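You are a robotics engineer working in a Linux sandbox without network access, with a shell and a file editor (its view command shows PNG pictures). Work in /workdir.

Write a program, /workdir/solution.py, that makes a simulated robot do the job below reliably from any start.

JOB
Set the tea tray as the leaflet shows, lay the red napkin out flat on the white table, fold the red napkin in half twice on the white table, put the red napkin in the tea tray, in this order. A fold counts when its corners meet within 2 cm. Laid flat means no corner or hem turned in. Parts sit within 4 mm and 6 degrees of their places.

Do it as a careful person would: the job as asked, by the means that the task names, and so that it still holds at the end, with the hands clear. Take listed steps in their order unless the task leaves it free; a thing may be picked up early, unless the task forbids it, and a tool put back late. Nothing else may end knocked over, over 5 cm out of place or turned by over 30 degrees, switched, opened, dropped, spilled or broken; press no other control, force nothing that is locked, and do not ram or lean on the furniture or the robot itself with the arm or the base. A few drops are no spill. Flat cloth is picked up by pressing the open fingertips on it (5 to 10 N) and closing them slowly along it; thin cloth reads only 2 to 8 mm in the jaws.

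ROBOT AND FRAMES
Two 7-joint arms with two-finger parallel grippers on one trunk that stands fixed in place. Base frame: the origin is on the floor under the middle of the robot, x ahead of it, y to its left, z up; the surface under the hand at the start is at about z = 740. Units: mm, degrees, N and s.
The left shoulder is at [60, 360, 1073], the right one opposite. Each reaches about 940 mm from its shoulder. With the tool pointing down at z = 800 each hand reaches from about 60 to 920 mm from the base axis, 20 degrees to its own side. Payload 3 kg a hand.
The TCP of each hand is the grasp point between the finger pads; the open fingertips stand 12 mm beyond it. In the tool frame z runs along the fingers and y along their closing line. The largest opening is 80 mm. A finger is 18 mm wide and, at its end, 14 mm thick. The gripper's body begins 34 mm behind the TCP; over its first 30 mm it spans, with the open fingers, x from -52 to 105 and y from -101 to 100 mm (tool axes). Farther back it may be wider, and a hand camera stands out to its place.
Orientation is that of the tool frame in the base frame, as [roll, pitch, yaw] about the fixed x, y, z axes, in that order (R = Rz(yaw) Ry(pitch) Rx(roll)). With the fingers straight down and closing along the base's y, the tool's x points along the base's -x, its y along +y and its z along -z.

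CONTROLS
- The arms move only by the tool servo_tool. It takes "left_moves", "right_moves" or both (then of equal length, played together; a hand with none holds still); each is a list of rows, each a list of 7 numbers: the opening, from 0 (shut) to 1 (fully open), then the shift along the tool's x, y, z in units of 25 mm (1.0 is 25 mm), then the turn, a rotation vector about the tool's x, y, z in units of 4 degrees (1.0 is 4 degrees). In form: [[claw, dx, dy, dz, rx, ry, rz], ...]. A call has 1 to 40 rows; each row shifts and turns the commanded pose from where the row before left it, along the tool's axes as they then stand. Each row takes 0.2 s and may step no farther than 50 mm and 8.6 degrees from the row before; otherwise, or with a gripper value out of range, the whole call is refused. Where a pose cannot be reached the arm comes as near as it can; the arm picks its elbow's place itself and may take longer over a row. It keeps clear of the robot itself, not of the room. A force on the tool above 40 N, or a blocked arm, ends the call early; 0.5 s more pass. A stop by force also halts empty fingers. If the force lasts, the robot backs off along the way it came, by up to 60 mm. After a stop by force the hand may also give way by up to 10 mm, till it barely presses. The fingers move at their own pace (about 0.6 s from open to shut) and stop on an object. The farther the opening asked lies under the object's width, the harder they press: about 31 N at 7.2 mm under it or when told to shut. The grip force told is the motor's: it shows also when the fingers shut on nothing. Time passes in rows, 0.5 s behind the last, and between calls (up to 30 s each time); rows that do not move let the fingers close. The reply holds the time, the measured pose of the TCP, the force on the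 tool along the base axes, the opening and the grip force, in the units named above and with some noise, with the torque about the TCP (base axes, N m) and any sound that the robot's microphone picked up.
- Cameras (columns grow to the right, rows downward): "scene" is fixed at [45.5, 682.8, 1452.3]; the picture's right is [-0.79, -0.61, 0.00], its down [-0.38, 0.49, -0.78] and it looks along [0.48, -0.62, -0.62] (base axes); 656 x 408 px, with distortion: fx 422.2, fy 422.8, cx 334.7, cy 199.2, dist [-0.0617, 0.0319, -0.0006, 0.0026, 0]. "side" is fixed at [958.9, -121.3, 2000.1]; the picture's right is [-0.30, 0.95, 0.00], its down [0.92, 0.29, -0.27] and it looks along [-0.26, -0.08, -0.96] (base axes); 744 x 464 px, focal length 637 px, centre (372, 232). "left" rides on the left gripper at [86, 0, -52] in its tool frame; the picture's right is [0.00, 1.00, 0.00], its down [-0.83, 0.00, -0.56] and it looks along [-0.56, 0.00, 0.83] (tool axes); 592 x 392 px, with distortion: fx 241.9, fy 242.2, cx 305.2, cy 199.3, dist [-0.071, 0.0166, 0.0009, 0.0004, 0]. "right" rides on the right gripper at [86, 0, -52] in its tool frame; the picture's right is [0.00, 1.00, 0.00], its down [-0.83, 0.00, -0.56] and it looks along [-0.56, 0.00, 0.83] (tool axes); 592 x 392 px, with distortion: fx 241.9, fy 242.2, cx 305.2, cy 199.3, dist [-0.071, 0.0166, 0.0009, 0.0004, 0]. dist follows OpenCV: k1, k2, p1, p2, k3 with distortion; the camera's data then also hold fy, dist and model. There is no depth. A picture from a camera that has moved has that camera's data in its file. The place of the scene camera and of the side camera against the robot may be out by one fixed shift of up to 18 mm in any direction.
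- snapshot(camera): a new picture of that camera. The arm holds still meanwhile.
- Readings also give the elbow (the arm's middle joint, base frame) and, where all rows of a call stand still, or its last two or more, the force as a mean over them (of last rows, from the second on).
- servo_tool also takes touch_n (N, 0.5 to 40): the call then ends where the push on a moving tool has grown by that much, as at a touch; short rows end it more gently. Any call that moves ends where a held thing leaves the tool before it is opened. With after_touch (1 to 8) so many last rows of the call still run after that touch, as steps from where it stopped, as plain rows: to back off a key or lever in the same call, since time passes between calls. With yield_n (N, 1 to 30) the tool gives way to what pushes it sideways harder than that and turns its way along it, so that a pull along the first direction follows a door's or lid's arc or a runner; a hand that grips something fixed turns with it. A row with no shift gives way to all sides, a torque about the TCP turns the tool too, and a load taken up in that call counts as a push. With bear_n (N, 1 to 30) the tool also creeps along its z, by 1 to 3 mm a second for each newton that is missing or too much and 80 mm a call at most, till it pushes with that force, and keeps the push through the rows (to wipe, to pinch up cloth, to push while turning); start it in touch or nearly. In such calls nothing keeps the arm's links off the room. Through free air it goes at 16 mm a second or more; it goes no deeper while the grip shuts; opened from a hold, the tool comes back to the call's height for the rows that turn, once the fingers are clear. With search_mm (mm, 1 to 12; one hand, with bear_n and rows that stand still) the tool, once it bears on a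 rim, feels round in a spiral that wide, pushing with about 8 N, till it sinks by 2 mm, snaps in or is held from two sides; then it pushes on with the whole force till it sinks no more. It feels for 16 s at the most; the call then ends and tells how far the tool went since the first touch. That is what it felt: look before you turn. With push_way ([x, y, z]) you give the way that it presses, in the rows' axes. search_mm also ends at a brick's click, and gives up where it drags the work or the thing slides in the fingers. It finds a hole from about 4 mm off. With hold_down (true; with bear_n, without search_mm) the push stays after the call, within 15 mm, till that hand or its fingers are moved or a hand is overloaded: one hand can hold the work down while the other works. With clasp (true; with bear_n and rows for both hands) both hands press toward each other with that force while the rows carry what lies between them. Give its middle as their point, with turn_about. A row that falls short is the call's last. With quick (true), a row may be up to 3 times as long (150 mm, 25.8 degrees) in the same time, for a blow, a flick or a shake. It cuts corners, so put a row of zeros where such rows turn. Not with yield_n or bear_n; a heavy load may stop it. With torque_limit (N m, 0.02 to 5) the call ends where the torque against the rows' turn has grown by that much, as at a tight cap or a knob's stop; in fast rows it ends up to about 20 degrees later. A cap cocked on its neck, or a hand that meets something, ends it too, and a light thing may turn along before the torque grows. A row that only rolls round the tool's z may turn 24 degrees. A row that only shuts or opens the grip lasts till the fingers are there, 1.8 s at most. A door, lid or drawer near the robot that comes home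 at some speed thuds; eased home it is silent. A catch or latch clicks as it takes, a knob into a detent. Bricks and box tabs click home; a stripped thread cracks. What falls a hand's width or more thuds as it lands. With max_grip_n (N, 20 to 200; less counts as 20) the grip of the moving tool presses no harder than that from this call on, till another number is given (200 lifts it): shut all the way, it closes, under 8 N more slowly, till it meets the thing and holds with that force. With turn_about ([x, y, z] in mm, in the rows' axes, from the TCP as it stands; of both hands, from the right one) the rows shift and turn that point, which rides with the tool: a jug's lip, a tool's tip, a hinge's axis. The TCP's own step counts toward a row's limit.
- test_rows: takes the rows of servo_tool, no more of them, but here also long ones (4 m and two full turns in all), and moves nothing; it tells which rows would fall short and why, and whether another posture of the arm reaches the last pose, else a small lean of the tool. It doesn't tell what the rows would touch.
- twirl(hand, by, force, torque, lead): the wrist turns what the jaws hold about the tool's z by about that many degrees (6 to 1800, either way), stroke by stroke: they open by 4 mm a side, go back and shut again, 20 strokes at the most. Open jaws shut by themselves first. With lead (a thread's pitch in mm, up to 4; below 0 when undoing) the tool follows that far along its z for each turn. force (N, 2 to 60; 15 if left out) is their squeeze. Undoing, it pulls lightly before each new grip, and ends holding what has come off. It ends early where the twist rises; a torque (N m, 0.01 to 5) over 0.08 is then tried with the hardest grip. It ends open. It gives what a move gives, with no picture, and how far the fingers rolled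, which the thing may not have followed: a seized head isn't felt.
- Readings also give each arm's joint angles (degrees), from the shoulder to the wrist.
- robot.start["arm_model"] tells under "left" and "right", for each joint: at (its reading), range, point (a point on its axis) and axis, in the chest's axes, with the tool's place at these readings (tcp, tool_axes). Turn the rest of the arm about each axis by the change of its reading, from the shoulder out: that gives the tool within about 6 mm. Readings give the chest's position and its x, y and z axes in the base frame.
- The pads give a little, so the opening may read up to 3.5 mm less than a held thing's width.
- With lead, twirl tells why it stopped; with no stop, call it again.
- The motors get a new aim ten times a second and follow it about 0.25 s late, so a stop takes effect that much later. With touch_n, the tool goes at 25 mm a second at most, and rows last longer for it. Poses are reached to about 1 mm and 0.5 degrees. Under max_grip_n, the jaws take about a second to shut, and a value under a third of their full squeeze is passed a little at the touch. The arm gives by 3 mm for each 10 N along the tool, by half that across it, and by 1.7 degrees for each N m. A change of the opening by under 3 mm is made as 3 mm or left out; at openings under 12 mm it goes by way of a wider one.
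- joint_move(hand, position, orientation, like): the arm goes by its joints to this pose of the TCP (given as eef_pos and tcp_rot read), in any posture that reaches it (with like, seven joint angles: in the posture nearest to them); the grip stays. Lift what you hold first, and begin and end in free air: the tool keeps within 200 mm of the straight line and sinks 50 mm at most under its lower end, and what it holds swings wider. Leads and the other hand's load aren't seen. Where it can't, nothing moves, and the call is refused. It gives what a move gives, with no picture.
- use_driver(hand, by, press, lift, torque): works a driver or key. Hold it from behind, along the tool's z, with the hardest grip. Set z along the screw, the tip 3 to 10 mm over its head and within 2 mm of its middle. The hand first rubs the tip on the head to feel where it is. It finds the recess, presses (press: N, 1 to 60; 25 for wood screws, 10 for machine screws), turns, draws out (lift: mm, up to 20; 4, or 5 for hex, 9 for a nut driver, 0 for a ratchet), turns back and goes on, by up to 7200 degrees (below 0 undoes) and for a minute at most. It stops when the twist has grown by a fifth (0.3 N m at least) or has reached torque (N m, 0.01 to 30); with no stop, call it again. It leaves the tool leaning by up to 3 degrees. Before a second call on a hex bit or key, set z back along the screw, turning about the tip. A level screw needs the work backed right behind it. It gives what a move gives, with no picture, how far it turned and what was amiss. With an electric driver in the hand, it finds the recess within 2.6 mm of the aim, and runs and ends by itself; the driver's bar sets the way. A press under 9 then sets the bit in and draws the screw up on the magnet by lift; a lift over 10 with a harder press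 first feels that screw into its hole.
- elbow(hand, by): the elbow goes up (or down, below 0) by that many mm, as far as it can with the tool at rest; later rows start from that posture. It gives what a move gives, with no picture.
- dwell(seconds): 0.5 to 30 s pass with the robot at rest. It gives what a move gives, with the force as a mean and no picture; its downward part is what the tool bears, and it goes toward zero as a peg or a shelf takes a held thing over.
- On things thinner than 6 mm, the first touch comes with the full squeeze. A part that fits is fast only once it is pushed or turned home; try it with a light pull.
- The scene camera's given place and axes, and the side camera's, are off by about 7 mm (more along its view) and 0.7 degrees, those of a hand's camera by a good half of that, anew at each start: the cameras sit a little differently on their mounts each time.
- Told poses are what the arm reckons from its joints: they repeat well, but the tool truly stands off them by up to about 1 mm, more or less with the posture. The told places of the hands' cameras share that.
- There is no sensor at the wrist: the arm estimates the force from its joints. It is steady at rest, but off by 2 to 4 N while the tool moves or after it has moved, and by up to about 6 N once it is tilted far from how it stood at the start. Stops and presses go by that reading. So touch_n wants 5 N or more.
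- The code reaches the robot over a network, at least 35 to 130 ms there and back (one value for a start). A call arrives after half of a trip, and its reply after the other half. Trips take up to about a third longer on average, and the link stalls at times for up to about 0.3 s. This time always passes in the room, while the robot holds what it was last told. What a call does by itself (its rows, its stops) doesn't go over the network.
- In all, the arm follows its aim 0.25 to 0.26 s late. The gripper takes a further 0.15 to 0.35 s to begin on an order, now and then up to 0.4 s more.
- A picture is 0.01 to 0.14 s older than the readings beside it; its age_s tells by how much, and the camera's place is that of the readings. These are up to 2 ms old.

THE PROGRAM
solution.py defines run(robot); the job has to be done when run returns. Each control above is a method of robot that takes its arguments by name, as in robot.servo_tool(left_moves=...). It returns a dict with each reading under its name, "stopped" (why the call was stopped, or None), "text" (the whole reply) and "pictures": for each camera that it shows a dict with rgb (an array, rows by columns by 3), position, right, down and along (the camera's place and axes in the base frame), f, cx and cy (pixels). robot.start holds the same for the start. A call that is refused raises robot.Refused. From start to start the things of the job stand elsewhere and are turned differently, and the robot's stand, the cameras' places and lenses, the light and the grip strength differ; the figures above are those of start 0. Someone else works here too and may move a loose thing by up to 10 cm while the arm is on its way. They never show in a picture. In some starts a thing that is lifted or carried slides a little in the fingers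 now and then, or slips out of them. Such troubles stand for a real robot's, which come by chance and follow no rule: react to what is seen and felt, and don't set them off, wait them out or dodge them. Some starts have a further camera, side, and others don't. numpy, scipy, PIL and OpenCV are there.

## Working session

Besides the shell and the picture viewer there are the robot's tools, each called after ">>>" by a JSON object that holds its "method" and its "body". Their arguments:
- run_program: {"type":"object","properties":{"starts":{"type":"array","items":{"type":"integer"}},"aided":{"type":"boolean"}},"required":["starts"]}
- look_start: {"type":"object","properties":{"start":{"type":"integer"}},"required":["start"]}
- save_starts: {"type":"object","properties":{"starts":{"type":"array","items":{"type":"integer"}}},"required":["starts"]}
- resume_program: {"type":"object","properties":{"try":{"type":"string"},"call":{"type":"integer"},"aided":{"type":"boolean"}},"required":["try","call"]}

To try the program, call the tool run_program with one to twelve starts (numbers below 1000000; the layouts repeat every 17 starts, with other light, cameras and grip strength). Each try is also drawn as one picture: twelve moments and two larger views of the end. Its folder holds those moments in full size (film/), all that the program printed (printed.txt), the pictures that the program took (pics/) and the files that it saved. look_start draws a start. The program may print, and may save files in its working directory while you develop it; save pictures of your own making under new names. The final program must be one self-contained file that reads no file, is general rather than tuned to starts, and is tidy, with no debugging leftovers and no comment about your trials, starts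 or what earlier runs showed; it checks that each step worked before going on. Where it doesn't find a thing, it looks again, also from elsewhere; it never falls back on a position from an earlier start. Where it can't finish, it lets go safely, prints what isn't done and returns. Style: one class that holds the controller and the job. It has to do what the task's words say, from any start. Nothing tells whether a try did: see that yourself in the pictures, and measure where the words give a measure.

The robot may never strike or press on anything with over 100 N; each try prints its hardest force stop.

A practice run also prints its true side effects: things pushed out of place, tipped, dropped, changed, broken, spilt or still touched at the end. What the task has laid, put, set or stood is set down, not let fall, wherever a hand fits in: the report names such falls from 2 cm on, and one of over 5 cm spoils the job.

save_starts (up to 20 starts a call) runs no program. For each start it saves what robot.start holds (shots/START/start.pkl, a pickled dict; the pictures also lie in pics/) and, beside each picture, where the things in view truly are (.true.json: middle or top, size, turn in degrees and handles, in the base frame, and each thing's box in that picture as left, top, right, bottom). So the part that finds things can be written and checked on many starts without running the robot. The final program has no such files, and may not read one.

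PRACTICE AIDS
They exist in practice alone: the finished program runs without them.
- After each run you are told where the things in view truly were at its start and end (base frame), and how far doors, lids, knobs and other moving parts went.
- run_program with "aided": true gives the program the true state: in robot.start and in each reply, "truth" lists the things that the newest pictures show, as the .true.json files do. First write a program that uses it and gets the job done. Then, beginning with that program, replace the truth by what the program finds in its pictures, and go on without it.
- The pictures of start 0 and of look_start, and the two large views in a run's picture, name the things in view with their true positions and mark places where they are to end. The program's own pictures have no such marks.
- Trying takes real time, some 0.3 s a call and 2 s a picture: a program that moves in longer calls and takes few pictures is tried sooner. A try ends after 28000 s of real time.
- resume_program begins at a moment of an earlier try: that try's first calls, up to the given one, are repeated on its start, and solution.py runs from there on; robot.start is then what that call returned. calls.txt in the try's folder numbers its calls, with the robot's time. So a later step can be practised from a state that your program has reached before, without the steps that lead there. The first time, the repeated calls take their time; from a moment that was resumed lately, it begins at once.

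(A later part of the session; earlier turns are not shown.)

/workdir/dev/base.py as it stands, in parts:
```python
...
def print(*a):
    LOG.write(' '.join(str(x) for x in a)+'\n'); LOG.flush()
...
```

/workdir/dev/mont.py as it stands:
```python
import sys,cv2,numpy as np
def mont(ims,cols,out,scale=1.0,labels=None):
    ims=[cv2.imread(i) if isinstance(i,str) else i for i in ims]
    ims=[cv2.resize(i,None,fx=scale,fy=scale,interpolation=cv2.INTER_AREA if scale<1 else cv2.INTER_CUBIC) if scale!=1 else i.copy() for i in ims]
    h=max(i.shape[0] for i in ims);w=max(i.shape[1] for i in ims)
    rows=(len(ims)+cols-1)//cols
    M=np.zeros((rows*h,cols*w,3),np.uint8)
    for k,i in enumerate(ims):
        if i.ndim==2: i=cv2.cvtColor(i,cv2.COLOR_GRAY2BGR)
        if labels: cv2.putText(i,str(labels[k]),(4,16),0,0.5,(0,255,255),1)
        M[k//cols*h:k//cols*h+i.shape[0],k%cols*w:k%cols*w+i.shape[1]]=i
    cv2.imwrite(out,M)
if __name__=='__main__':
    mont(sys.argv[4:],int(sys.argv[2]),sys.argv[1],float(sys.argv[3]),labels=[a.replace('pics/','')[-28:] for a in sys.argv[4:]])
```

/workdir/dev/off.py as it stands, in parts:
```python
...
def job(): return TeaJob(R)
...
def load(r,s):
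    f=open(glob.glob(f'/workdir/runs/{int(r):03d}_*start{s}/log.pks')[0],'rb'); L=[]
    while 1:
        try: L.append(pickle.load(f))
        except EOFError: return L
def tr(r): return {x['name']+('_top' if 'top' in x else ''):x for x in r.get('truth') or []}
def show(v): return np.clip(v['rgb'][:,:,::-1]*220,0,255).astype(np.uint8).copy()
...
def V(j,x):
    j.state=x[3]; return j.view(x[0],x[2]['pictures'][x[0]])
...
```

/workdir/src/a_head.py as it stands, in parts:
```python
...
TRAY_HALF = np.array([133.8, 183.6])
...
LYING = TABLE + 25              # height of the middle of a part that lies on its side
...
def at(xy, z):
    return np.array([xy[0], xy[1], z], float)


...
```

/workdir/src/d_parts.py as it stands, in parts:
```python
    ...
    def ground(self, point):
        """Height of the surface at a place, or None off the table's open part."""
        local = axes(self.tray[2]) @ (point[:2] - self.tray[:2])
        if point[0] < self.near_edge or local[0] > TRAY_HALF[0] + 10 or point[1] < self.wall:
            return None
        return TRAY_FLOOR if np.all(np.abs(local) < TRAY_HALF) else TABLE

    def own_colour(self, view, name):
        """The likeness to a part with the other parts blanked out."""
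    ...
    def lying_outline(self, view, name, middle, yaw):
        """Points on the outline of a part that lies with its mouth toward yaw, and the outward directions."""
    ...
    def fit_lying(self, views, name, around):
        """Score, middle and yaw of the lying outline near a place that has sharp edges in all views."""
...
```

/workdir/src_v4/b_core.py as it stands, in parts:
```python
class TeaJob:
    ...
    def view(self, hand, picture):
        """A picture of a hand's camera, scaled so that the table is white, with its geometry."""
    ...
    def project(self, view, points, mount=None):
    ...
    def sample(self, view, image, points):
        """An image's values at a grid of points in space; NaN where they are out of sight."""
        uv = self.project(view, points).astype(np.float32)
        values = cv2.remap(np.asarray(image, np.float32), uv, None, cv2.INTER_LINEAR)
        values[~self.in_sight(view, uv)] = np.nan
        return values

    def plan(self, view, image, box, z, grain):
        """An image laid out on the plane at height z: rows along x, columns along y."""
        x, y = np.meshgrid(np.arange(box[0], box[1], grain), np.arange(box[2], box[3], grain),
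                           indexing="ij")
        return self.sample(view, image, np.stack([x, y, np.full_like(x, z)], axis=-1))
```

>>> {"method": "run_program", "body": {"starts": [245,208,413,44,221,57], "aided": true}}

```text
start 245: the program ran to its end; ended at 172 s after 82 calls; force stops 0; side effects: none; picture: runs/115_start245/film.png
truly, at the start (base frame, mm): tea glass middle [322.0, 116.0, 784.0], turned -125.0 degrees; tea infuser middle [422.0, -413.0, 776.0], turned 170.0 degrees; sugar pot middle [342.0, -216.0, 768.0], turned 89.0 degrees; sugar pot lid middle [290.0, 19.0, 756.0], turned -133.0 degrees; milk jug middle [325.0, -80.0, 774.0], turned 97.0 degrees; red napkin middle [442.0, 328.0, 744.0], its own corners [[479.0, 292.0, 741.0], [579.0, 487.0, 741.0], [405.0, 302.0, 741.0], [301.0, 179.0, 741.0]], 70% lying open; white table top [575.0, -17.0, 740.0], turned 90.0 degrees; tea tray top [525.0, -62.0, 747.0], turned -90.0 degrees; tea tray middle [525.0, -110.0, 750.0], turned -90.0 degrees; leaflet middle [782.0, -232.0, 873.0], turned -88.0 degrees
truly, at the end (base frame, mm): tea glass middle [322.0, 116.0, 784.0], turned -125.0 degrees; tea infuser middle [562.0, -128.0, 772.0], turned -164.0 degrees; sugar pot middle [342.0, -216.0, 768.0], turned 89.0 degrees; sugar pot lid middle [290.0, 19.0, 756.0], turned -133.0 degrees; milk jug middle [325.0, -80.0, 774.0], turned 97.0 degrees; red napkin middle [442.0, 328.0, 744.0], its own corners [[479.0, 292.0, 741.0], [579.0, 487.0, 741.0], [405.0, 302.0, 741.0], [301.0, 179.0, 741.0]], 70% lying open; white table top [575.0, -17.0, 740.0], turned 90.0 degrees; tea tray top [525.0, -62.0, 747.0], turned -90.0 degrees; tea tray middle [525.0, -110.0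, 750.0], turned -90.0 degrees; leaflet middle [782.0, -232.0, 873.0], turned -88.0 degrees; pizza box lid flap middle [458.0, 640.0, 741.0], turned to 0.0 degrees (shut 90.0, open 0.0); pizza box right lid wing middle [340.0, 759.0, 741.0], turned to 0.0 degrees (shut 90.0, open 0.0); pizza box lid middle [458.0, 763.0, 741.0], turned to 0.0 degrees (shut 90.0, open 0.0); pizza box left lid wing middle [575.0, 759.0, 741.0], turned to 0.0 degrees (shut 90.0, open 0.0); pizza box back wall middle [458.0, 890.0, 741.0], turned to -0.0 degrees (shut 90.0, open 0.0); pizza box right back ear middle [331.0, 890.0, 741.0], turned to 0.0 degrees (shut 90.0, open 0.0)
truly, parts that move: pizza box lid flap turns from 90 (shut) to 0 (open) degrees: 0 at the start, 0 to 0 on the way, 0 at the end; pizza box right lid wing turns from 90 (shut) to 0 (open) degrees: 0 at the start, 0 to 0 on the way, 0 at the end; pizza box lid turns from 90 (shut) to 0 (open) degrees: 0 at the start, 0 to 0 on the way, 0 at the end; pizza box left lid wing turns from 90 (shut) to 0 (open) degrees: 0 at the start, 0 to 0 on the way, 0 at the end; pizza box back wall turns from 90 (shut) to 0 (open) degrees: -0 at the start, -0 to -0 on the way, -0 at the end; pizza box left back ear turns from 90 (shut) to 0 (open) degrees: 0 at the start, 0 to 0 on the way, 0 at the end; pizza box right back ear turns from 90 (shut) to 0 (open) degrees: 0 at the start, 0 to 0 on the way, 0 at the end
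0 tilt 82 at [ -51. -326.] patch err [-1. -4.] score 0.56 err [-0.1  0.8] 112.0
1 tilt 82 at [  52. -249.] patch err [  9. -12.] score 0.48 err [-1.8 -1. ] 190.0
2 tilt 82 at [-128. -344.] patch err [27. -7.] score 0.48 err [0.3 0.3] 264.0
3 tilt 82 at [ 37. -18.] patch err [ 2. -3.] score 0.69 err [-0.8  0.4] 142.0

start 208: the program ran to its end; ended at 169 s after 79 calls; force stops 0; side effects: none; picture: runs/115_start208/film.png
truly, at the start (base frame, mm): tea glass middle [372.0, -89.0, 784.0], turned 69.0 degrees; tea infuser middle [379.0, -534.0, 776.0], turned -179.0 degrees; sugar pot middle [490.0, -608.0, 768.0], turned -135.0 degrees; sugar pot lid middle [388.0, -200.0, 756.0], turned 163.0 degrees; milk jug middle [329.0, -315.0, 774.0], turned 27.0 degrees; red napkin middle [588.0, 85.0, 744.0], its own corners [[623.0, 48.0, 741.0], [724.0, 243.0, 741.0], [551.0, 58.0, 741.0], [447.0, -65.0, 741.0]], 70% lying open; white table top [625.0, -217.0, 740.0], turned 90.0 degrees; tea tray top [575.0, -262.0, 747.0], turned -90.0 degrees; tea tray middle [575.0, -310.0, 750.0], turned -90.0 degrees
truly, at the end (base frame, mm): tea glass middle [372.0, -89.0, 784.0], turned 69.0 degrees; tea infuser middle [610.0, -313.0, 772.0], turned -5.0 degrees; sugar pot middle [490.0, -608.0, 768.0], turned -135.0 degrees; sugar pot lid middle [388.0, -200.0, 756.0], turned 163.0 degrees; milk jug middle [329.0, -315.0, 774.0], turned 27.0 degrees; red napkin middle [588.0, 85.0, 744.0], its own corners [[623.0, 48.0, 741.0], [724.0, 243.0, 741.0], [551.0, 58.0, 741.0], [447.0, -65.0, 741.0]], 70% lying open; white table top [625.0, -217.0, 740.0], turned 90.0 degrees; tea tray top [575.0, -262.0, 747.0], turned -90.0 degrees; tea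 tray middle [575.0, -310.0, 750.0], turned -90.0 degrees; leaflet middle [846.0, -321.0, 873.0], turned -89.0 degrees; pizza box right lid wing middle [390.0, 559.0, 741.0], turned to 0.0 degrees (shut 90.0, open 0.0); pizza box lid middle [508.0, 563.0, 741.0], turned to 0.0 degrees (shut 90.0, open 0.0); pizza box lid flap middle [508.0, 440.0, 741.0], turned to 0.0 degrees (shut 90.0, open 0.0); pizza box left lid wing middle [625.0, 559.0, 741.0], turned to 0.0 degrees (shut 90.0, open 0.0)
truly, parts that move: pizza box right lid wing turns from 90 (shut) to 0 (open) degrees: 0 at the start, 0 to 0 on the way, 0 at the end; pizza box lid turns from 90 (shut) to 0 (open) degrees: 0 at the start, 0 to 0 on the way, 0 at the end; pizza box lid flap turns from 90 (shut) to 0 (open) degrees: 0 at the start, 0 to 0 on the way, 0 at the end; pizza box left lid wing turns from 90 (shut) to 0 (open) degrees: 0 at the start, 0 to 0 on the way, 0 at the end
0 tilt 82 at [36. 64.] patch err [  4. -10.] score 0.60 err [ 1.  -1.5] 80.0
1 tilt 82 at [-22.  96.] patch err [ 0. -9.] score 0.60 err [-0.9 -0.5] 88.0
2 tilt 82 at [-28.  17.] patch err [ 1. -6.] score 0.61 err [ 0.1 -0.3] 296.0
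3 tilt 82 at [35. -2.] patch err [-5. -7.] score 0.45 err [-9.5 -6.7] 26.0

start 413: the program ran to its end; ended at 180 s after 80 calls; force stops 0; side effects: none; picture: runs/115_start413/film.png
truly, at the start (base frame, mm): tea glass middle [466.0, -47.0, 784.0], turned -137.0 degrees; tea infuser middle [492.0, -501.0, 776.0], turned -153.0 degrees; sugar pot middle [471.0, -364.0, 768.0], turned -169.0 degrees; sugar pot lid middle [452.0, -154.0, 756.0], turned -41.0 degrees; milk jug middle [461.0, -252.0, 774.0], turned 153.0 degrees; red napkin middle [624.0, 192.0, 744.0], its own corners [[663.0, 162.0, 741.0], [733.0, 370.0, 741.0], [591.0, 160.0, 741.0], [507.0, 21.0, 741.0]], 71% lying open; white table top [725.0, -167.0, 740.0], turned 90.0 degrees; tea tray top [675.0, -212.0, 747.0], turned -90.0 degrees; tea tray middle [675.0, -260.0, 750.0], turned -90.0 degrees
truly, at the end (base frame, mm): tea glass middle [466.0, -47.0, 784.0], turned -137.0 degrees; tea infuser middle [718.0, -612.0, 765.0], turned -152.0 degrees; sugar pot middle [471.0, -364.0, 768.0], turned -169.0 degrees; sugar pot lid middle [452.0, -154.0, 756.0], turned -41.0 degrees; milk jug middle [461.0, -252.0, 774.0], turned 153.0 degrees; red napkin middle [624.0, 192.0, 744.0], its own corners [[663.0, 162.0, 741.0], [733.0, 370.0, 741.0], [591.0, 160.0, 741.0], [507.0, 21.0, 741.0]], 71% lying open; white table top [725.0, -167.0, 740.0], turned 90.0 degrees; tea tray top [675.0, -212.0, 747.0], turned -90.0 degrees; pizza box right lid wing middle [490.0, 609.0, 741.0], turned to 0.0 degrees (shut 90.0, open 0.0); leaflet middle [948.0, -350.0, 873.0], turned -90.0 degrees; tea tray middle [675.0, -260.0, 750.0], turned -90.0 degrees; pizza box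 lid middle [608.0, 613.0, 741.0], turned to 0.0 degrees (shut 90.0, open 0.0); pizza box back wall middle [608.0, 740.0, 741.0], turned to -0.0 degrees (shut 90.0, open 0.0); pizza box lid flap middle [608.0, 490.0, 741.0], turned to 0.0 degrees (shut 90.0, open 0.0)
truly, parts that move: pizza box right lid wing turns from 90 (shut) to 0 (open) degrees: 0 at the start, 0 to 0 on the way, 0 at the end; pizza box lid turns from 90 (shut) to 0 (open) degrees: 0 at the start, 0 to 0 on the way, 0 at the end; pizza box back wall turns from 90 (shut) to 0 (open) degrees: -0 at the start, -0 to -0 on the way, -0 at the end; pizza box lid flap turns from 90 (shut) to 0 (open) degrees: 0 at the start, 0 to 0 on the way, 0 at the end
0 tilt 82 at [  57. -244.] patch err [13. -8.] score 0.61 err [1.2 0.1] 60.0
1 tilt 83 at [-50.   5.] patch err [  3. -12.] score 0.69 err [-1.9  1. ] 72.0
2 tilt 83 at [ -25. -277.] patch err [ -7. -20.] score 0.65 err [ 0.1 -1.2] 306.0
3 tilt 82 at [  43. -352.] patch err [173. 308.] score 0.57 err [-0.5 -1.2] 314.0

start 44: the program ran to its end; ended at 180 s after 82 calls; force stops 0; side effects: none; picture: runs/115_start44/film.png
truly, at the start (base frame, mm): tea glass middle [419.0, 82.0, 784.0], turned -104.0 degrees; tea infuser middle [539.0, -453.0, 776.0], turned 56.0 degrees; sugar pot middle [481.0, -341.0, 768.0], turned 2.0 degrees; sugar pot lid middle [477.0, -37.0, 756.0], turned 53.0 degrees; milk jug middle [488.0, -256.0, 774.0], turned -174.0 degrees; red napkin middle [611.0, 226.0, 744.0], its own corners [[643.0, 189.0, 741.0], [757.0, 375.0, 741.0], [572.0, 202.0, 741.0], [460.0, 85.0, 741.0]], 72% lying open; white table top [725.0, -117.0, 740.0], turned 90.0 degrees; tea tray top [675.0, -162.0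, 747.0], turned -90.0 degrees; tea tray middle [675.0, -210.0, 750.0], turned -90.0 degrees
truly, at the end (base frame, mm): tea glass middle [419.0, 82.0, 784.0], turned -104.0 degrees; tea infuser middle [669.0, -211.0, 772.0], turned 95.0 degrees; sugar pot middle [481.0, -341.0, 768.0], turned 2.0 degrees; sugar pot lid middle [477.0, -37.0, 756.0], turned 53.0 degrees; milk jug middle [488.0, -256.0, 774.0], turned -174.0 degrees; red napkin middle [611.0, 226.0, 744.0], its own corners [[643.0, 189.0, 741.0], [757.0, 375.0, 741.0], [572.0, 202.0, 741.0], [460.0, 85.0, 741.0]], 72% lying open; white table top [725.0, -117.0, 740.0], turned 90.0 degrees; tea tray top [675.0, -162.0, 747.0], turned -90.0 degrees; tea tray middle [675.0, -210.0, 750.0], turned -90.0 degrees; leaflet middle [944.0, -243.0, 873.0], turned -89.0 degrees; pizza box right lid wing middle [490.0, 659.0, 741.0], turned to 0.0 degrees (shut 90.0, open 0.0); pizza box lid middle [608.0, 663.0, 741.0], turned to 0.0 degrees (shut 90.0, open 0.0); pizza box lid flap middle [608.0, 540.0, 741.0], turned to 0.0 degrees (shut 90.0, open 0.0); pizza box back wall middle [608.0, 790.0, 741.0], turned to -0.0 degrees (shut 90.0, open 0.0)
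truly, parts that move: pizza box right lid wing turns from 90 (shut) to 0 (open) degrees: 0 at the start, 0 to 0 on the way, 0 at the end; pizza box lid turns from 90 (shut) to 0 (open) degrees: 0 at the start, 0 to 0 on the way, 0 at the end; pizza box lid flap turns from 90 (shut) to 0 (open) degrees: 0 at the start, 0 to 0 on the way, 0 at the end; pizza box back wall turns from 90 (shut) to 0 (open) degrees: -0 at the start, -0 to -0 on the way, -0 at the end
0 tilt 82 at [27. 57.] patch err [  5. -13.] score 0.69 err [ 0.4 -0.6] 62.0
1 tilt 82 at [ -66. -296.] patch err [  5. -17.] score 0.68 err [ 0.5 -0.5] 70.0
2 tilt 83 at [-45. 105.] patch err [7. 1.] score 0.70 err [-0.3 -0.4] 278.0
3 tilt 83 at [-6. -1.] patch err [-8. -7.] score 0.64 err [ 0.3 -0.2] 8.0

start 221: the program ran to its end; ended at 173 s after 81 calls; force stops 0; side effects: none; picture: runs/115_start221/film.png
truly, at the start (base frame, mm): tea glass middle [531.0, 30.0, 784.0], turned -82.0 degrees; tea infuser middle [610.0, -426.0, 776.0], turned -148.0 degrees; sugar pot middle [525.0, -297.0, 768.0], turned -134.0 degrees; sugar pot lid middle [522.0, -53.0, 756.0], turned 75.0 degrees; milk jug middle [496.0, -150.0, 774.0], turned 91.0 degrees; red napkin middle [694.0, 279.0, 744.0], its own corners [[735.0, 251.0, 741.0], [798.0, 460.0, 741.0], [662.0, 246.0, 741.0], [583.0, 105.0, 741.0]], 70% lying open; white table top [775.0, -67.0, 740.0], turned 90.0 degrees; tea tray top [725.0, -112.0, 747.0], turned -90.0 degrees; tea tray middle [725.0, -160.0, 750.0], turned -90.0 degrees
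truly, at the end (base frame, mm): tea glass middle [531.0, 30.0, 784.0], turned -82.0 degrees; tea infuser middle [732.0, -409.0, 765.0], turned -81.0 degrees; sugar pot middle [525.0, -297.0, 768.0], turned -134.0 degrees; sugar pot lid middle [522.0, -53.0, 756.0], turned 75.0 degrees; milk jug middle [496.0, -150.0, 774.0], turned 91.0 degrees; red napkin middle [694.0, 279.0, 744.0], its own corners [[735.0, 251.0, 741.0], [798.0, 460.0, 741.0], [662.0, 246.0, 741.0], [583.0, 105.0, 741.0]], 70% lying open; white table top [775.0, -67.0, 740.0], turned 90.0 degrees; tea tray top [725.0, -112.0, 747.0], turned -90.0 degrees; tea tray middle [725.0, -160.0, 750.0], turned -90.0 degrees; leaflet middle [995.0, -209.0, 873.0], turned -91.0 degrees; pizza box right lid wing middle [540.0, 709.0, 741.0], turned to 0.0 degrees (shut 90.0, open 0.0); pizza box lid flap middle [658.0, 590.0, 741.0], turned to 0.0 degrees (shut 90.0, open 0.0); pizza box lid middle [658.0, 713.0, 741.0], turned to 0.0 degrees (shut 90.0, open 0.0)
truly, parts that move: pizza box right lid wing turns from 90 (shut) to 0 (open) degrees: 0 at the start, 0 to 0 on the way, 0 at the end; pizza box lid flap turns from 90 (shut) to 0 (open) degrees: 0 at the start, 0 to 0 on the way, 0 at the end; pizza box lid turns from 90 (shut) to 0 (open) degrees: 0 at the start, 0 to 0 on the way, 0 at the end
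0 tilt 82 at [-23.  45.] patch err [  4. -13.] score 0.64 err [-1.3 -0.8] 212.0
1 tilt 82 at [ -37. -338.] patch err [  1. -10.] score 0.70 err [-0.4 -1.2] 106.0
2 tilt 83 at [  -7. -260.] patch err [ -1. -13.] score 0.67 err [-0.4 -0.8] 112.0
3 tilt 83 at [   7. -248.] patch err [  7. -40.] score 0.67 err [-0.7 -0.7] 278.0

start 57: the program ran to its end; ended at 165 s after 79 calls; force stops 0; side effects: none; picture: runs/115_start57/film.png
truly, at the start (base frame, mm): tea glass middle [416.0, 10.0, 784.0], turned 124.0 degrees; tea infuser middle [437.0, -465.0, 776.0], turned 53.0 degrees; sugar pot middle [417.0, -356.0, 768.0], turned 29.0 degrees; sugar pot lid middle [424.0, -104.0, 756.0], turned 105.0 degrees; milk jug middle [437.0, -193.0, 774.0], turned 101.0 degrees; red napkin middle [546.0, 214.0, 744.0], its own corners [[584.0, 180.0, 741.0], [671.0, 381.0, 741.0], [512.0, 185.0, 741.0], [416.0, 53.0, 741.0]], 70% lying open; white table top [675.0, -117.0, 740.0], turned 90.0 degrees; tea tray top [625.0, -162.0, 747.0], turned -90.0 degrees; tea tray middle [625.0, -210.0, 750.0], turned -90.0 degrees
truly, at the end (base frame, mm): tea glass middle [416.0, 10.0, 784.0], turned 124.0 degrees; tea infuser middle [517.0, -478.0, 765.0], turned -145.0 degrees; sugar pot middle [417.0, -356.0, 768.0], turned 29.0 degrees; sugar pot lid middle [424.0, -104.0, 756.0], turned 105.0 degrees; milk jug middle [437.0, -193.0, 774.0], turned 101.0 degrees; red napkin middle [546.0, 214.0, 744.0], its own corners [[584.0, 180.0, 741.0], [671.0, 381.0, 741.0], [512.0, 185.0, 741.0], [416.0, 53.0, 741.0]], 70% lying open; white table top [675.0, -117.0, 740.0], turned 90.0 degrees; tea tray top [625.0, -162.0, 747.0], turned -90.0 degrees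; tea tray middle [625.0, -210.0, 750.0], turned -90.0 degrees; pizza box right lid wing middle [440.0, 659.0, 741.0], turned to 0.0 degrees (shut 90.0, open 0.0); pizza box right back ear middle [431.0, 790.0, 741.0], turned to 0.0 degrees (shut 90.0, open 0.0); pizza box lid middle [558.0, 663.0, 741.0], turned to 0.0 degrees (shut 90.0, open 0.0); pizza box lid flap middle [558.0, 540.0, 741.0], turned to 0.0 degrees (shut 90.0, open 0.0); pizza box back wall middle [558.0, 790.0, 741.0], turned to -0.0 degrees (shut 90.0, open 0.0); pizza box left lid wing middle [675.0, 659.0, 741.0], turned to 0.0 degrees (shut 90.0, open 0.0); pizza box right side middle [430.0, 922.0, 741.0], turned to 0.0 degrees (shut 90.0, open 0.0)
truly, parts that move: pizza box right lid wing turns from 90 (shut) to 0 (open) degrees: 0 at the start, 0 to 0 on the way, 0 at the end; pizza box right back ear turns from 90 (shut) to 0 (open) degrees: 0 at the start, 0 to 0 on the way, 0 at the end; pizza box lid turns from 90 (shut) to 0 (open) degrees: 0 at the start, 0 to 0 on the way, 0 at the end; pizza box lid flap turns from 90 (shut) to 0 (open) degrees: 0 at the start, 0 to 0 on the way, 0 at the end; pizza box back wall turns from 90 (shut) to 0 (open) degrees: -0 at the start, -0 to -0 on the way, -0 at the end; pizza box right side turns from 90 (shut) to 0 (open) degrees: 0 at the start, 0 to 0 on the way, 0 at the end; pizza box left lid wing turns from 90 (shut) to 0 (open) degrees: 0 at the start, 0 to 0 on the way, 0 at the end
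0 tilt 82 at [-25.  49.] patch err [ 6. -6.] score 0.64 err [0.9 0.3] 138.0
1 tilt 82 at [-60.  93.] patch err [  9. -12.] score 0.59 err [0.5 0.8] 76.0
2 tilt 82 at [51. 10.] patch err [ 98. -18.] score 0.70 err [ 2.3 -0.1] 62.0
3 tilt 83 at [-109. -268.] patch err [ 21. -17.] score 0.46 err [2.  0.8] 308.0
```

```bash
cd /workdir; cat > dev/ly4.py <<'EOF'
from off import *
import time
name='tea infuser'
def sets():
    for s in (245,208,413,44,221,57):
        L=load(115,s); D=pickle.load(open(glob.glob(f'/workdir/runs/115_start{s}/state_*.pk')[0],'rb')); j=job(); j.__dict__.update(D)
        I=[i for i,x in enumerate(L) if x[1].endswith('over') and 'hover' not in x[1]]
        for r,i in enumerate(I):
            T={}
            for x in L[:i+4]: T.update(tr(x[2]))
            yield f'{s}/{r}',j,V(j,L[i]),[V(j,x) for x in L[i+1:i+4]],np.array(T[name]['centre'])
def draw(j,v,b,size=110):
    im=show(v); uv=j.project(v,j.lying_outline(v,name,b[1],b[2])[0]); c=uv.mean(0).astype(int)
    im=cv2.resize(cv2.copyMakeBorder(im,200,200,200,200,0)[c[1]+130:c[1]+270,c[0]+130:c[0]+270],None,fx=1.5,fy=1.5)
    for p in uv: cv2.circle(im,tuple(((p-c+70.5)*1.5).astype(int)),1,(0,0,255),-1)
    return im
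if __name__=='__main__':
    ims=[];lab=[]
    for tag,j,o,VV,c in sets():
        t=time.time(); b=j.fit_lying(VV,name,c[:2]+[8,-8]); t=time.time()-t; n=j.fit_lying(VV,name,c[:2]+[0,90]); n2=j.fit_lying(VV,name,c[:2]+[45,0])
        print(tag,'%.2f'%b[0],b[1]-c,b[2],'neg %.2f %.2f'%(n[0],n2[0]),n2[1]-c,'%.1fs'%t); ims.append(draw(j,VV[1],b)); lab.append(tag)
    mont(ims,6,'/workdir/v/a.png',1,lab)
EOF
cd dev; python3 ly4.py
```

```text
245/0 0.57 [-0.2  1.3  0. ] 112.0 neg 0.11 0.09 [18.2 14.3  0. ] 2.5s
245/1 0.48 [-1.3 -0.5  0. ] 194.0 neg 0.10 0.39 [12.3  1.1  0. ] 2.4s
245/2 0.47 [0.8 0.9 0. ] 264.0 neg 0.10 0.10 [17.8  6.8  0. ] 2.4s
245/3 0.68 [-1.3  0.6  0. ] 142.0 neg 0.02 0.47 [ 8.4 -7.3  0. ] 2.4s
208/0 0.59 [-0.9 -0.5  0. ] 78.0 neg 0.26 0.08 [20.   2.5  0. ] 2.5s
208/1 0.61 [-0.6 -0.5  0. ] 88.0 neg 0.33 0.14 [16.8  1.1  0. ] 2.6s
208/2 0.61 [ 0.5 -0.5  0. ] 296.0 neg 0.13 0.27 [ 4.1 -5.3  0. ] 2.4s
208/3 0.58 [ 1.2 -1.2  0. ] 26.0 neg 0.03 0.17 [20.7 -1.1  0. ] 2.6s
413/0 0.61 [1.2 0.2 0. ] 60.0 neg 0.16 0.20 [3.4 5.2 0. ] 2.5s
413/1 0.69 [-2.   0.6  0. ] 72.0 neg 0.16 0.16 [17.5 17.9  0. ] 2.5s
413/2 0.62 [-0.9  0.2  0. ] 304.0 neg 0.21 0.11 [25. 15.  0.] 2.3s
413/3 0.59 [-0.2 -1.2  0. ] 316.0 neg 0.12 0.17 [ 10.4 -23.9   0. ] 2.5s
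44/0 0.68 [ 0.5 -0.5  0. ] 62.0 neg 0.12 0.13 [20.  17.9  0. ] 2.3s
44/1 0.68 [ 0.5 -0.5  0. ] 70.0 neg 0.16 0.20 [ 41.8 -16.1   0. ] 2.3s
44/2 0.68 [-0.2 -0.5  0. ] 278.0 neg 0.20 0.17 [ 19.2 -16.8   0. ] 2.3s
44/3 0.64 [ 0.5 -0.5  0. ] 8.0 neg 0.14 0.22 [ 17.5 -14.3   0. ] 2.5s
221/0 0.64 [-0.2 -1.9  0. ] 210.0 neg 0.12 0.38 [6.9 4.7 0. ] 2.4s
221/1 0.71 [-0.2 -1.2  0. ] 106.0 neg 0.08 0.16 [9.7 0.  0. ] 2.5s
221/2 0.65 [-0.9 -1.2  0. ] 112.0 neg 0.20 0.10 [ 14.6 -33.9   0. ] 2.4s
221/3 0.70 [-0.9 -0.5  0. ] 278.0 neg 0.25 0.18 [17.5  1.   0. ] 2.5s
57/0 0.66 [0.5 0.6 0. ] 138.0 neg 0.09 0.47 [10.4 -6.5  0. ] 2.5s
57/1 0.60 [0.5 1.3 0. ] 76.0 neg 0.30 0.15 [16.  19.3  0. ] 2.2s
57/2 0.69 [2.3 0.2 0. ] 62.0 neg 0.13 0.25 [55.7 29.9  0. ] 2.1s
57/3 0.49 [2.3 0.2 0. ] 308.0 neg 0.20 0.26 [ 7.6 -3.1  0. ] 2.0s
```

View /workdir/v/a.png

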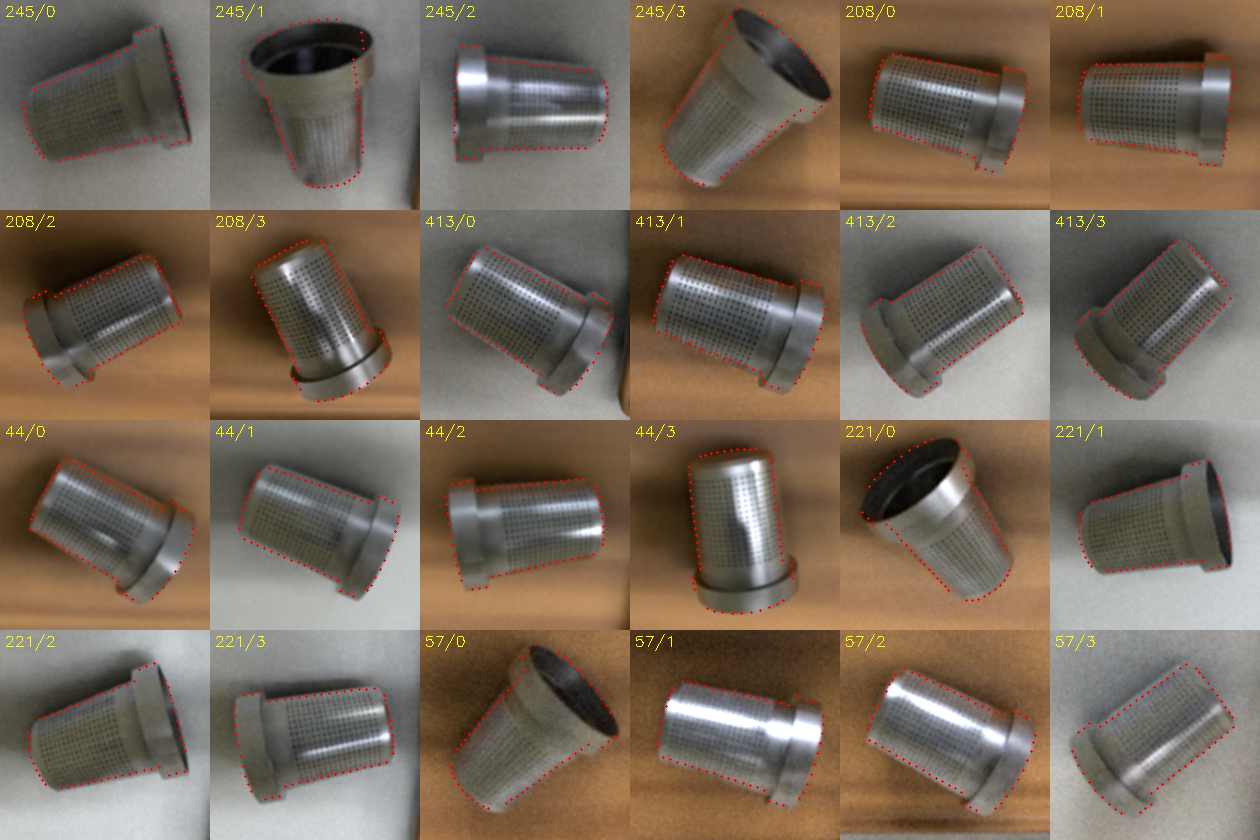

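```bash
cd /workdir/dev; cat > ly5.py <<'EOF'
from ly4 import *
from multiprocessing import Pool
S=list(sets())
def one(i):
    tag,j,o,VV,c=S[i]; around=c[:2]+[37,-55]; t=time.time(); R_=[]
    col=j.own_colour(o,name)
    for p in around+np.stack(np.meshgrid(*[np.arange(-180,181,60.)]*2),-1).reshape(-1,2):
        if j.ground(p) is None: continue
        g=at(p,LYING)+np.stack(np.meshgrid(*[np.arange(-40,41,4.)]*2,[0.]),-1).reshape(-1,1,3)
        b=j.fit_lying([o],name,p); pts=j.lying_outline(o,name,b[1],b[2])[0]; inner=np.nan_to_num(j.sample(o,col,(b[1]+(pts-b[1])*0.8)[None])).mean()
        R_.append((b[0],np.linalg.norm(b[1][:2]-c[:2]),inner))
    R_.sort(reverse=True); tr_=[r for r in R_ if r[1]<25][:1]; fa=[r for r in R_ if r[1]>=40][:2]
    return f"{tag} n{len(R_)} {time.time()-t:.0f}s true {np.round(tr_,2).tolist()} false {np.round(fa,2).tolist()}"
with Pool(4) as P: print('\n'.join(P.map(one,range(len(S)))))
EOF
nproc; OMP_NUM_THREADS=1 timeout 560 python3 ly5.py
```

```text
2
245/0 n30 48s true [[0.25, 21.43, 0.48]] false [[0.46, 156.93, 0.22], [0.41, 159.08, 0.08]]
245/1 n24 40s true [[0.54, 0.5, 0.55]] false [[0.57, 41.17, 0.37], [0.4, 91.47, 0.03]]
245/2 n28 44s true [[0.54, 1.48, 0.46]] false [[0.4, 122.75, 0.34], [0.39, 169.12, 0.21]]
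245/3 n35 59s true [[0.82, 0.86, 0.47]] false [[0.46, 143.13, 0.0], [0.41, 136.25, 0.0]]
208/0 n35 55s true [[0.92, 1.2, 0.24]] false [[0.53, 203.21, -0.01], [0.53, 203.21, -0.01]]
208/1 n42 69s true [[0.85, 1.3, 0.32]] false [[0.55, 171.22, 0.02], [0.52, 91.1, -0.08]]
208/2 n42 67s true [[0.82, 1.33, 0.38]] false [[0.55, 166.75, -0.01], [0.54, 166.74, -0.0]]
208/3 n35 55s true [[0.71, 0.92, 0.35]] false [[0.53, 148.53, -0.02], [0.5, 110.03, 0.05]]
413/0 n24 36s true [[0.57, 0.5, 0.54]] false [[0.51, 165.55, 0.0], [0.51, 165.55, 0.0]]
413/1 n42 59s true [[0.86, 0.2, 0.34]] false [[0.55, 196.75, 0.02], [0.52, 189.98, 0.0]]
413/2 n30 44s true [[0.44, 0.2, 0.58]] false [[0.42, 126.48, 0.0], [0.4, 148.2, 0.03]]
413/3 n20 32s true [[0.46, 3.24, 0.48]] false [[0.31, 58.84, 0.33], [0.31, 65.17, 0.35]]
44/0 n35 47s true [[0.86, 0.5, 0.23]] false [[0.52, 232.25, -0.0], [0.52, 199.52, 0.0]]
44/1 n30 47s true [[0.51, 7.41, 0.37]] false [[0.5, 122.91, 0.17], [0.4, 157.76, -0.0]]
44/2 n42 59s true [[0.74, 0.41, 0.38]] false [[0.49, 69.32, -0.0], [0.48, 197.32, 0.0]]
44/3 n35 53s true [[0.49, 14.3, 0.07]] false [[0.51, 162.35, 0.0], [0.5, 171.09, -0.01]]
221/0 n42 66s true [[0.67, 2.51, 0.27]] false [[0.53, 178.63, 0.01], [0.5, 189.05, -0.0]]
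221/1 n24 34s true [[0.35, 15.13, 0.32]] false [[0.41, 171.95, 0.24], [0.38, 165.42, 0.1]]
221/2 n30 45s true [[0.57, 0.2, 0.6]] false [[0.46, 147.16, 0.0], [0.45, 54.94, 0.27]]
221/3 n30 46s true [[0.56, 1.3, 0.3]] false [[0.48, 109.29, 0.29], [0.48, 148.08, 0.0]]
57/0 n42 62s true [[0.87, 1.48, 0.35]] false [[0.55, 211.95, -0.02], [0.51, 194.02, -0.01]]
57/1 n42 27s true [[1.0, 1.25, 0.07]] false [[0.53, 71.8, -0.01], [0.5, 227.09, -0.0]]
57/2 n28 40s true [[0.96, 2.44, 0.11]] false [[0.51, 144.99, -0.02], [0.41, 148.76, -0.0]]
57/3 n42 29s true [[0.38, 2.12, 0.33]] false [[0.42, 115.04, -0.02], [0.39, 209.65, -0.01]]
```

```bash
cd /workdir/dev; cat > ly6.py <<'EOF'
from ly4 import *
def peaks(self,view,around,mode):
    box = (max(around[0] - 200, self.near_edge + 15), min(around[0] + 200,self.tray[0]+TRAY_HALF[0]), max(around[1] - 200, self.wall + 15), around[1] + 200)
    col=self.own_colour(view, name)
    if mode:
        g=view['rgb'].mean(2); e=np.abs(cv2.GaussianBlur(g,(0,0),0.8)-cv2.GaussianBlur(g,(0,0),2)); e=cv2.GaussianBlur(e,(0,0),2)
        col=col*np.clip(e/0.015,0.2 if mode==1 else 0,1)
    colour = np.nan_to_num(self.plan(view, col, box, LYING, 3.0))
    patch = cv2.GaussianBlur(colour, (0, 0), 6) - cv2.GaussianBlur(colour, (0, 0), 16); out=[]
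    for k in range(3):
        cell=np.unravel_index(patch.argmax(), patch.shape); out.append((np.array(cell) * 3.0 + box[::2],patch.max())); cv2.circle(patch,(int(cell[1]),int(cell[0])),20,0,-1)
    return out
for tag,j,o,VV,c in sets():
    print(tag,' | '.join(' '.join('%3.0f(%.2f)'%(np.abs(p-c[:2]).max(),s) for p,s in peaks(j,o,c[:2]+[37,-55],m)) for m in (0,1)))
EOF
python3 ly6.py
```

```text
245/0   4(0.39)  53(0.12) 143(0.10) |  13(0.18) 143(0.08) 143(0.06)
245/1  12(0.36) 186(0.11)  80(0.06) |  15(0.19) 186(0.08) 183(0.05)
245/2  27(0.30)  30(0.13) 132(0.10) |   3(0.22) 132(0.02)  99(0.02)
245/3   6(0.31) 162(0.02) 165(0.02) |  10(0.13)  41(0.03) 162(0.01)
208/0   9(0.14) 144(0.01)  45(0.01) |   9(0.14) 144(0.01) 121(0.01)
208/1   9(0.15)  45(0.01) 144(0.01) |   6(0.14) 144(0.01)  48(0.00)
208/2   6(0.19) 130(0.01) 231(0.00) |   3(0.17) 130(0.01) 231(0.00)
208/3   6(0.16) 255(0.01) 162(0.00) |   3(0.11) 255(0.01) 162(0.00)
413/0  11(0.34) 191(0.19)  49(0.12) |  17(0.22) 191(0.14) 191(0.09)
413/1  12(0.19)  42(0.02) 163(0.01) |  12(0.19)  42(0.01) 154(0.01)
413/2  20(0.27) 158(0.18)  50(0.12) |   8(0.22) 158(0.11)  82(0.08)
413/3  11(0.36)  58(0.12)  47(0.01) |  19(0.28)  38(0.12)  64(0.02)
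44/0  12(0.09)  39(0.01) 144(0.00) |  12(0.09)  39(0.00) 144(0.00)
44/1  17(0.30) 140(0.15) 142(0.07) |  11(0.13)  47(0.07) 100(0.06)
44/2   8(0.14) 201(0.02) 132(0.01) |   5(0.13) 201(0.01) 135(0.01)
44/3  10(0.16) 163(0.02)  50(0.01) |   4(0.09) 163(0.02) 163(0.01)
221/0  12(0.14) 159(0.01)  56(0.00) |  11(0.10)  43(0.02) 177(0.01)
221/1  13(0.32) 143(0.10) 143(0.10) |  10(0.18) 143(0.09) 143(0.09)
221/2  13(0.38) 175(0.14)  83(0.09) |  16(0.21)  80(0.10) 175(0.10)
221/3  40(0.22)  50(0.13) 187(0.11) |  28(0.14)  47(0.10)  71(0.10)
57/0   6(0.21) 124(0.03) 183(0.03) |   1(0.13) 124(0.02) 180(0.02)
57/1  12(0.10)  88(0.07) 231(0.04) |  12(0.10)  88(0.04) 255(0.02)
57/2  15(0.11) 195(0.01)  38(0.01) |  15(0.11) 195(0.01)  38(0.01)
57/3  21(0.16)  64(0.14)  75(0.10) |  15(0.13)  67(0.06)  73(0.05)
```

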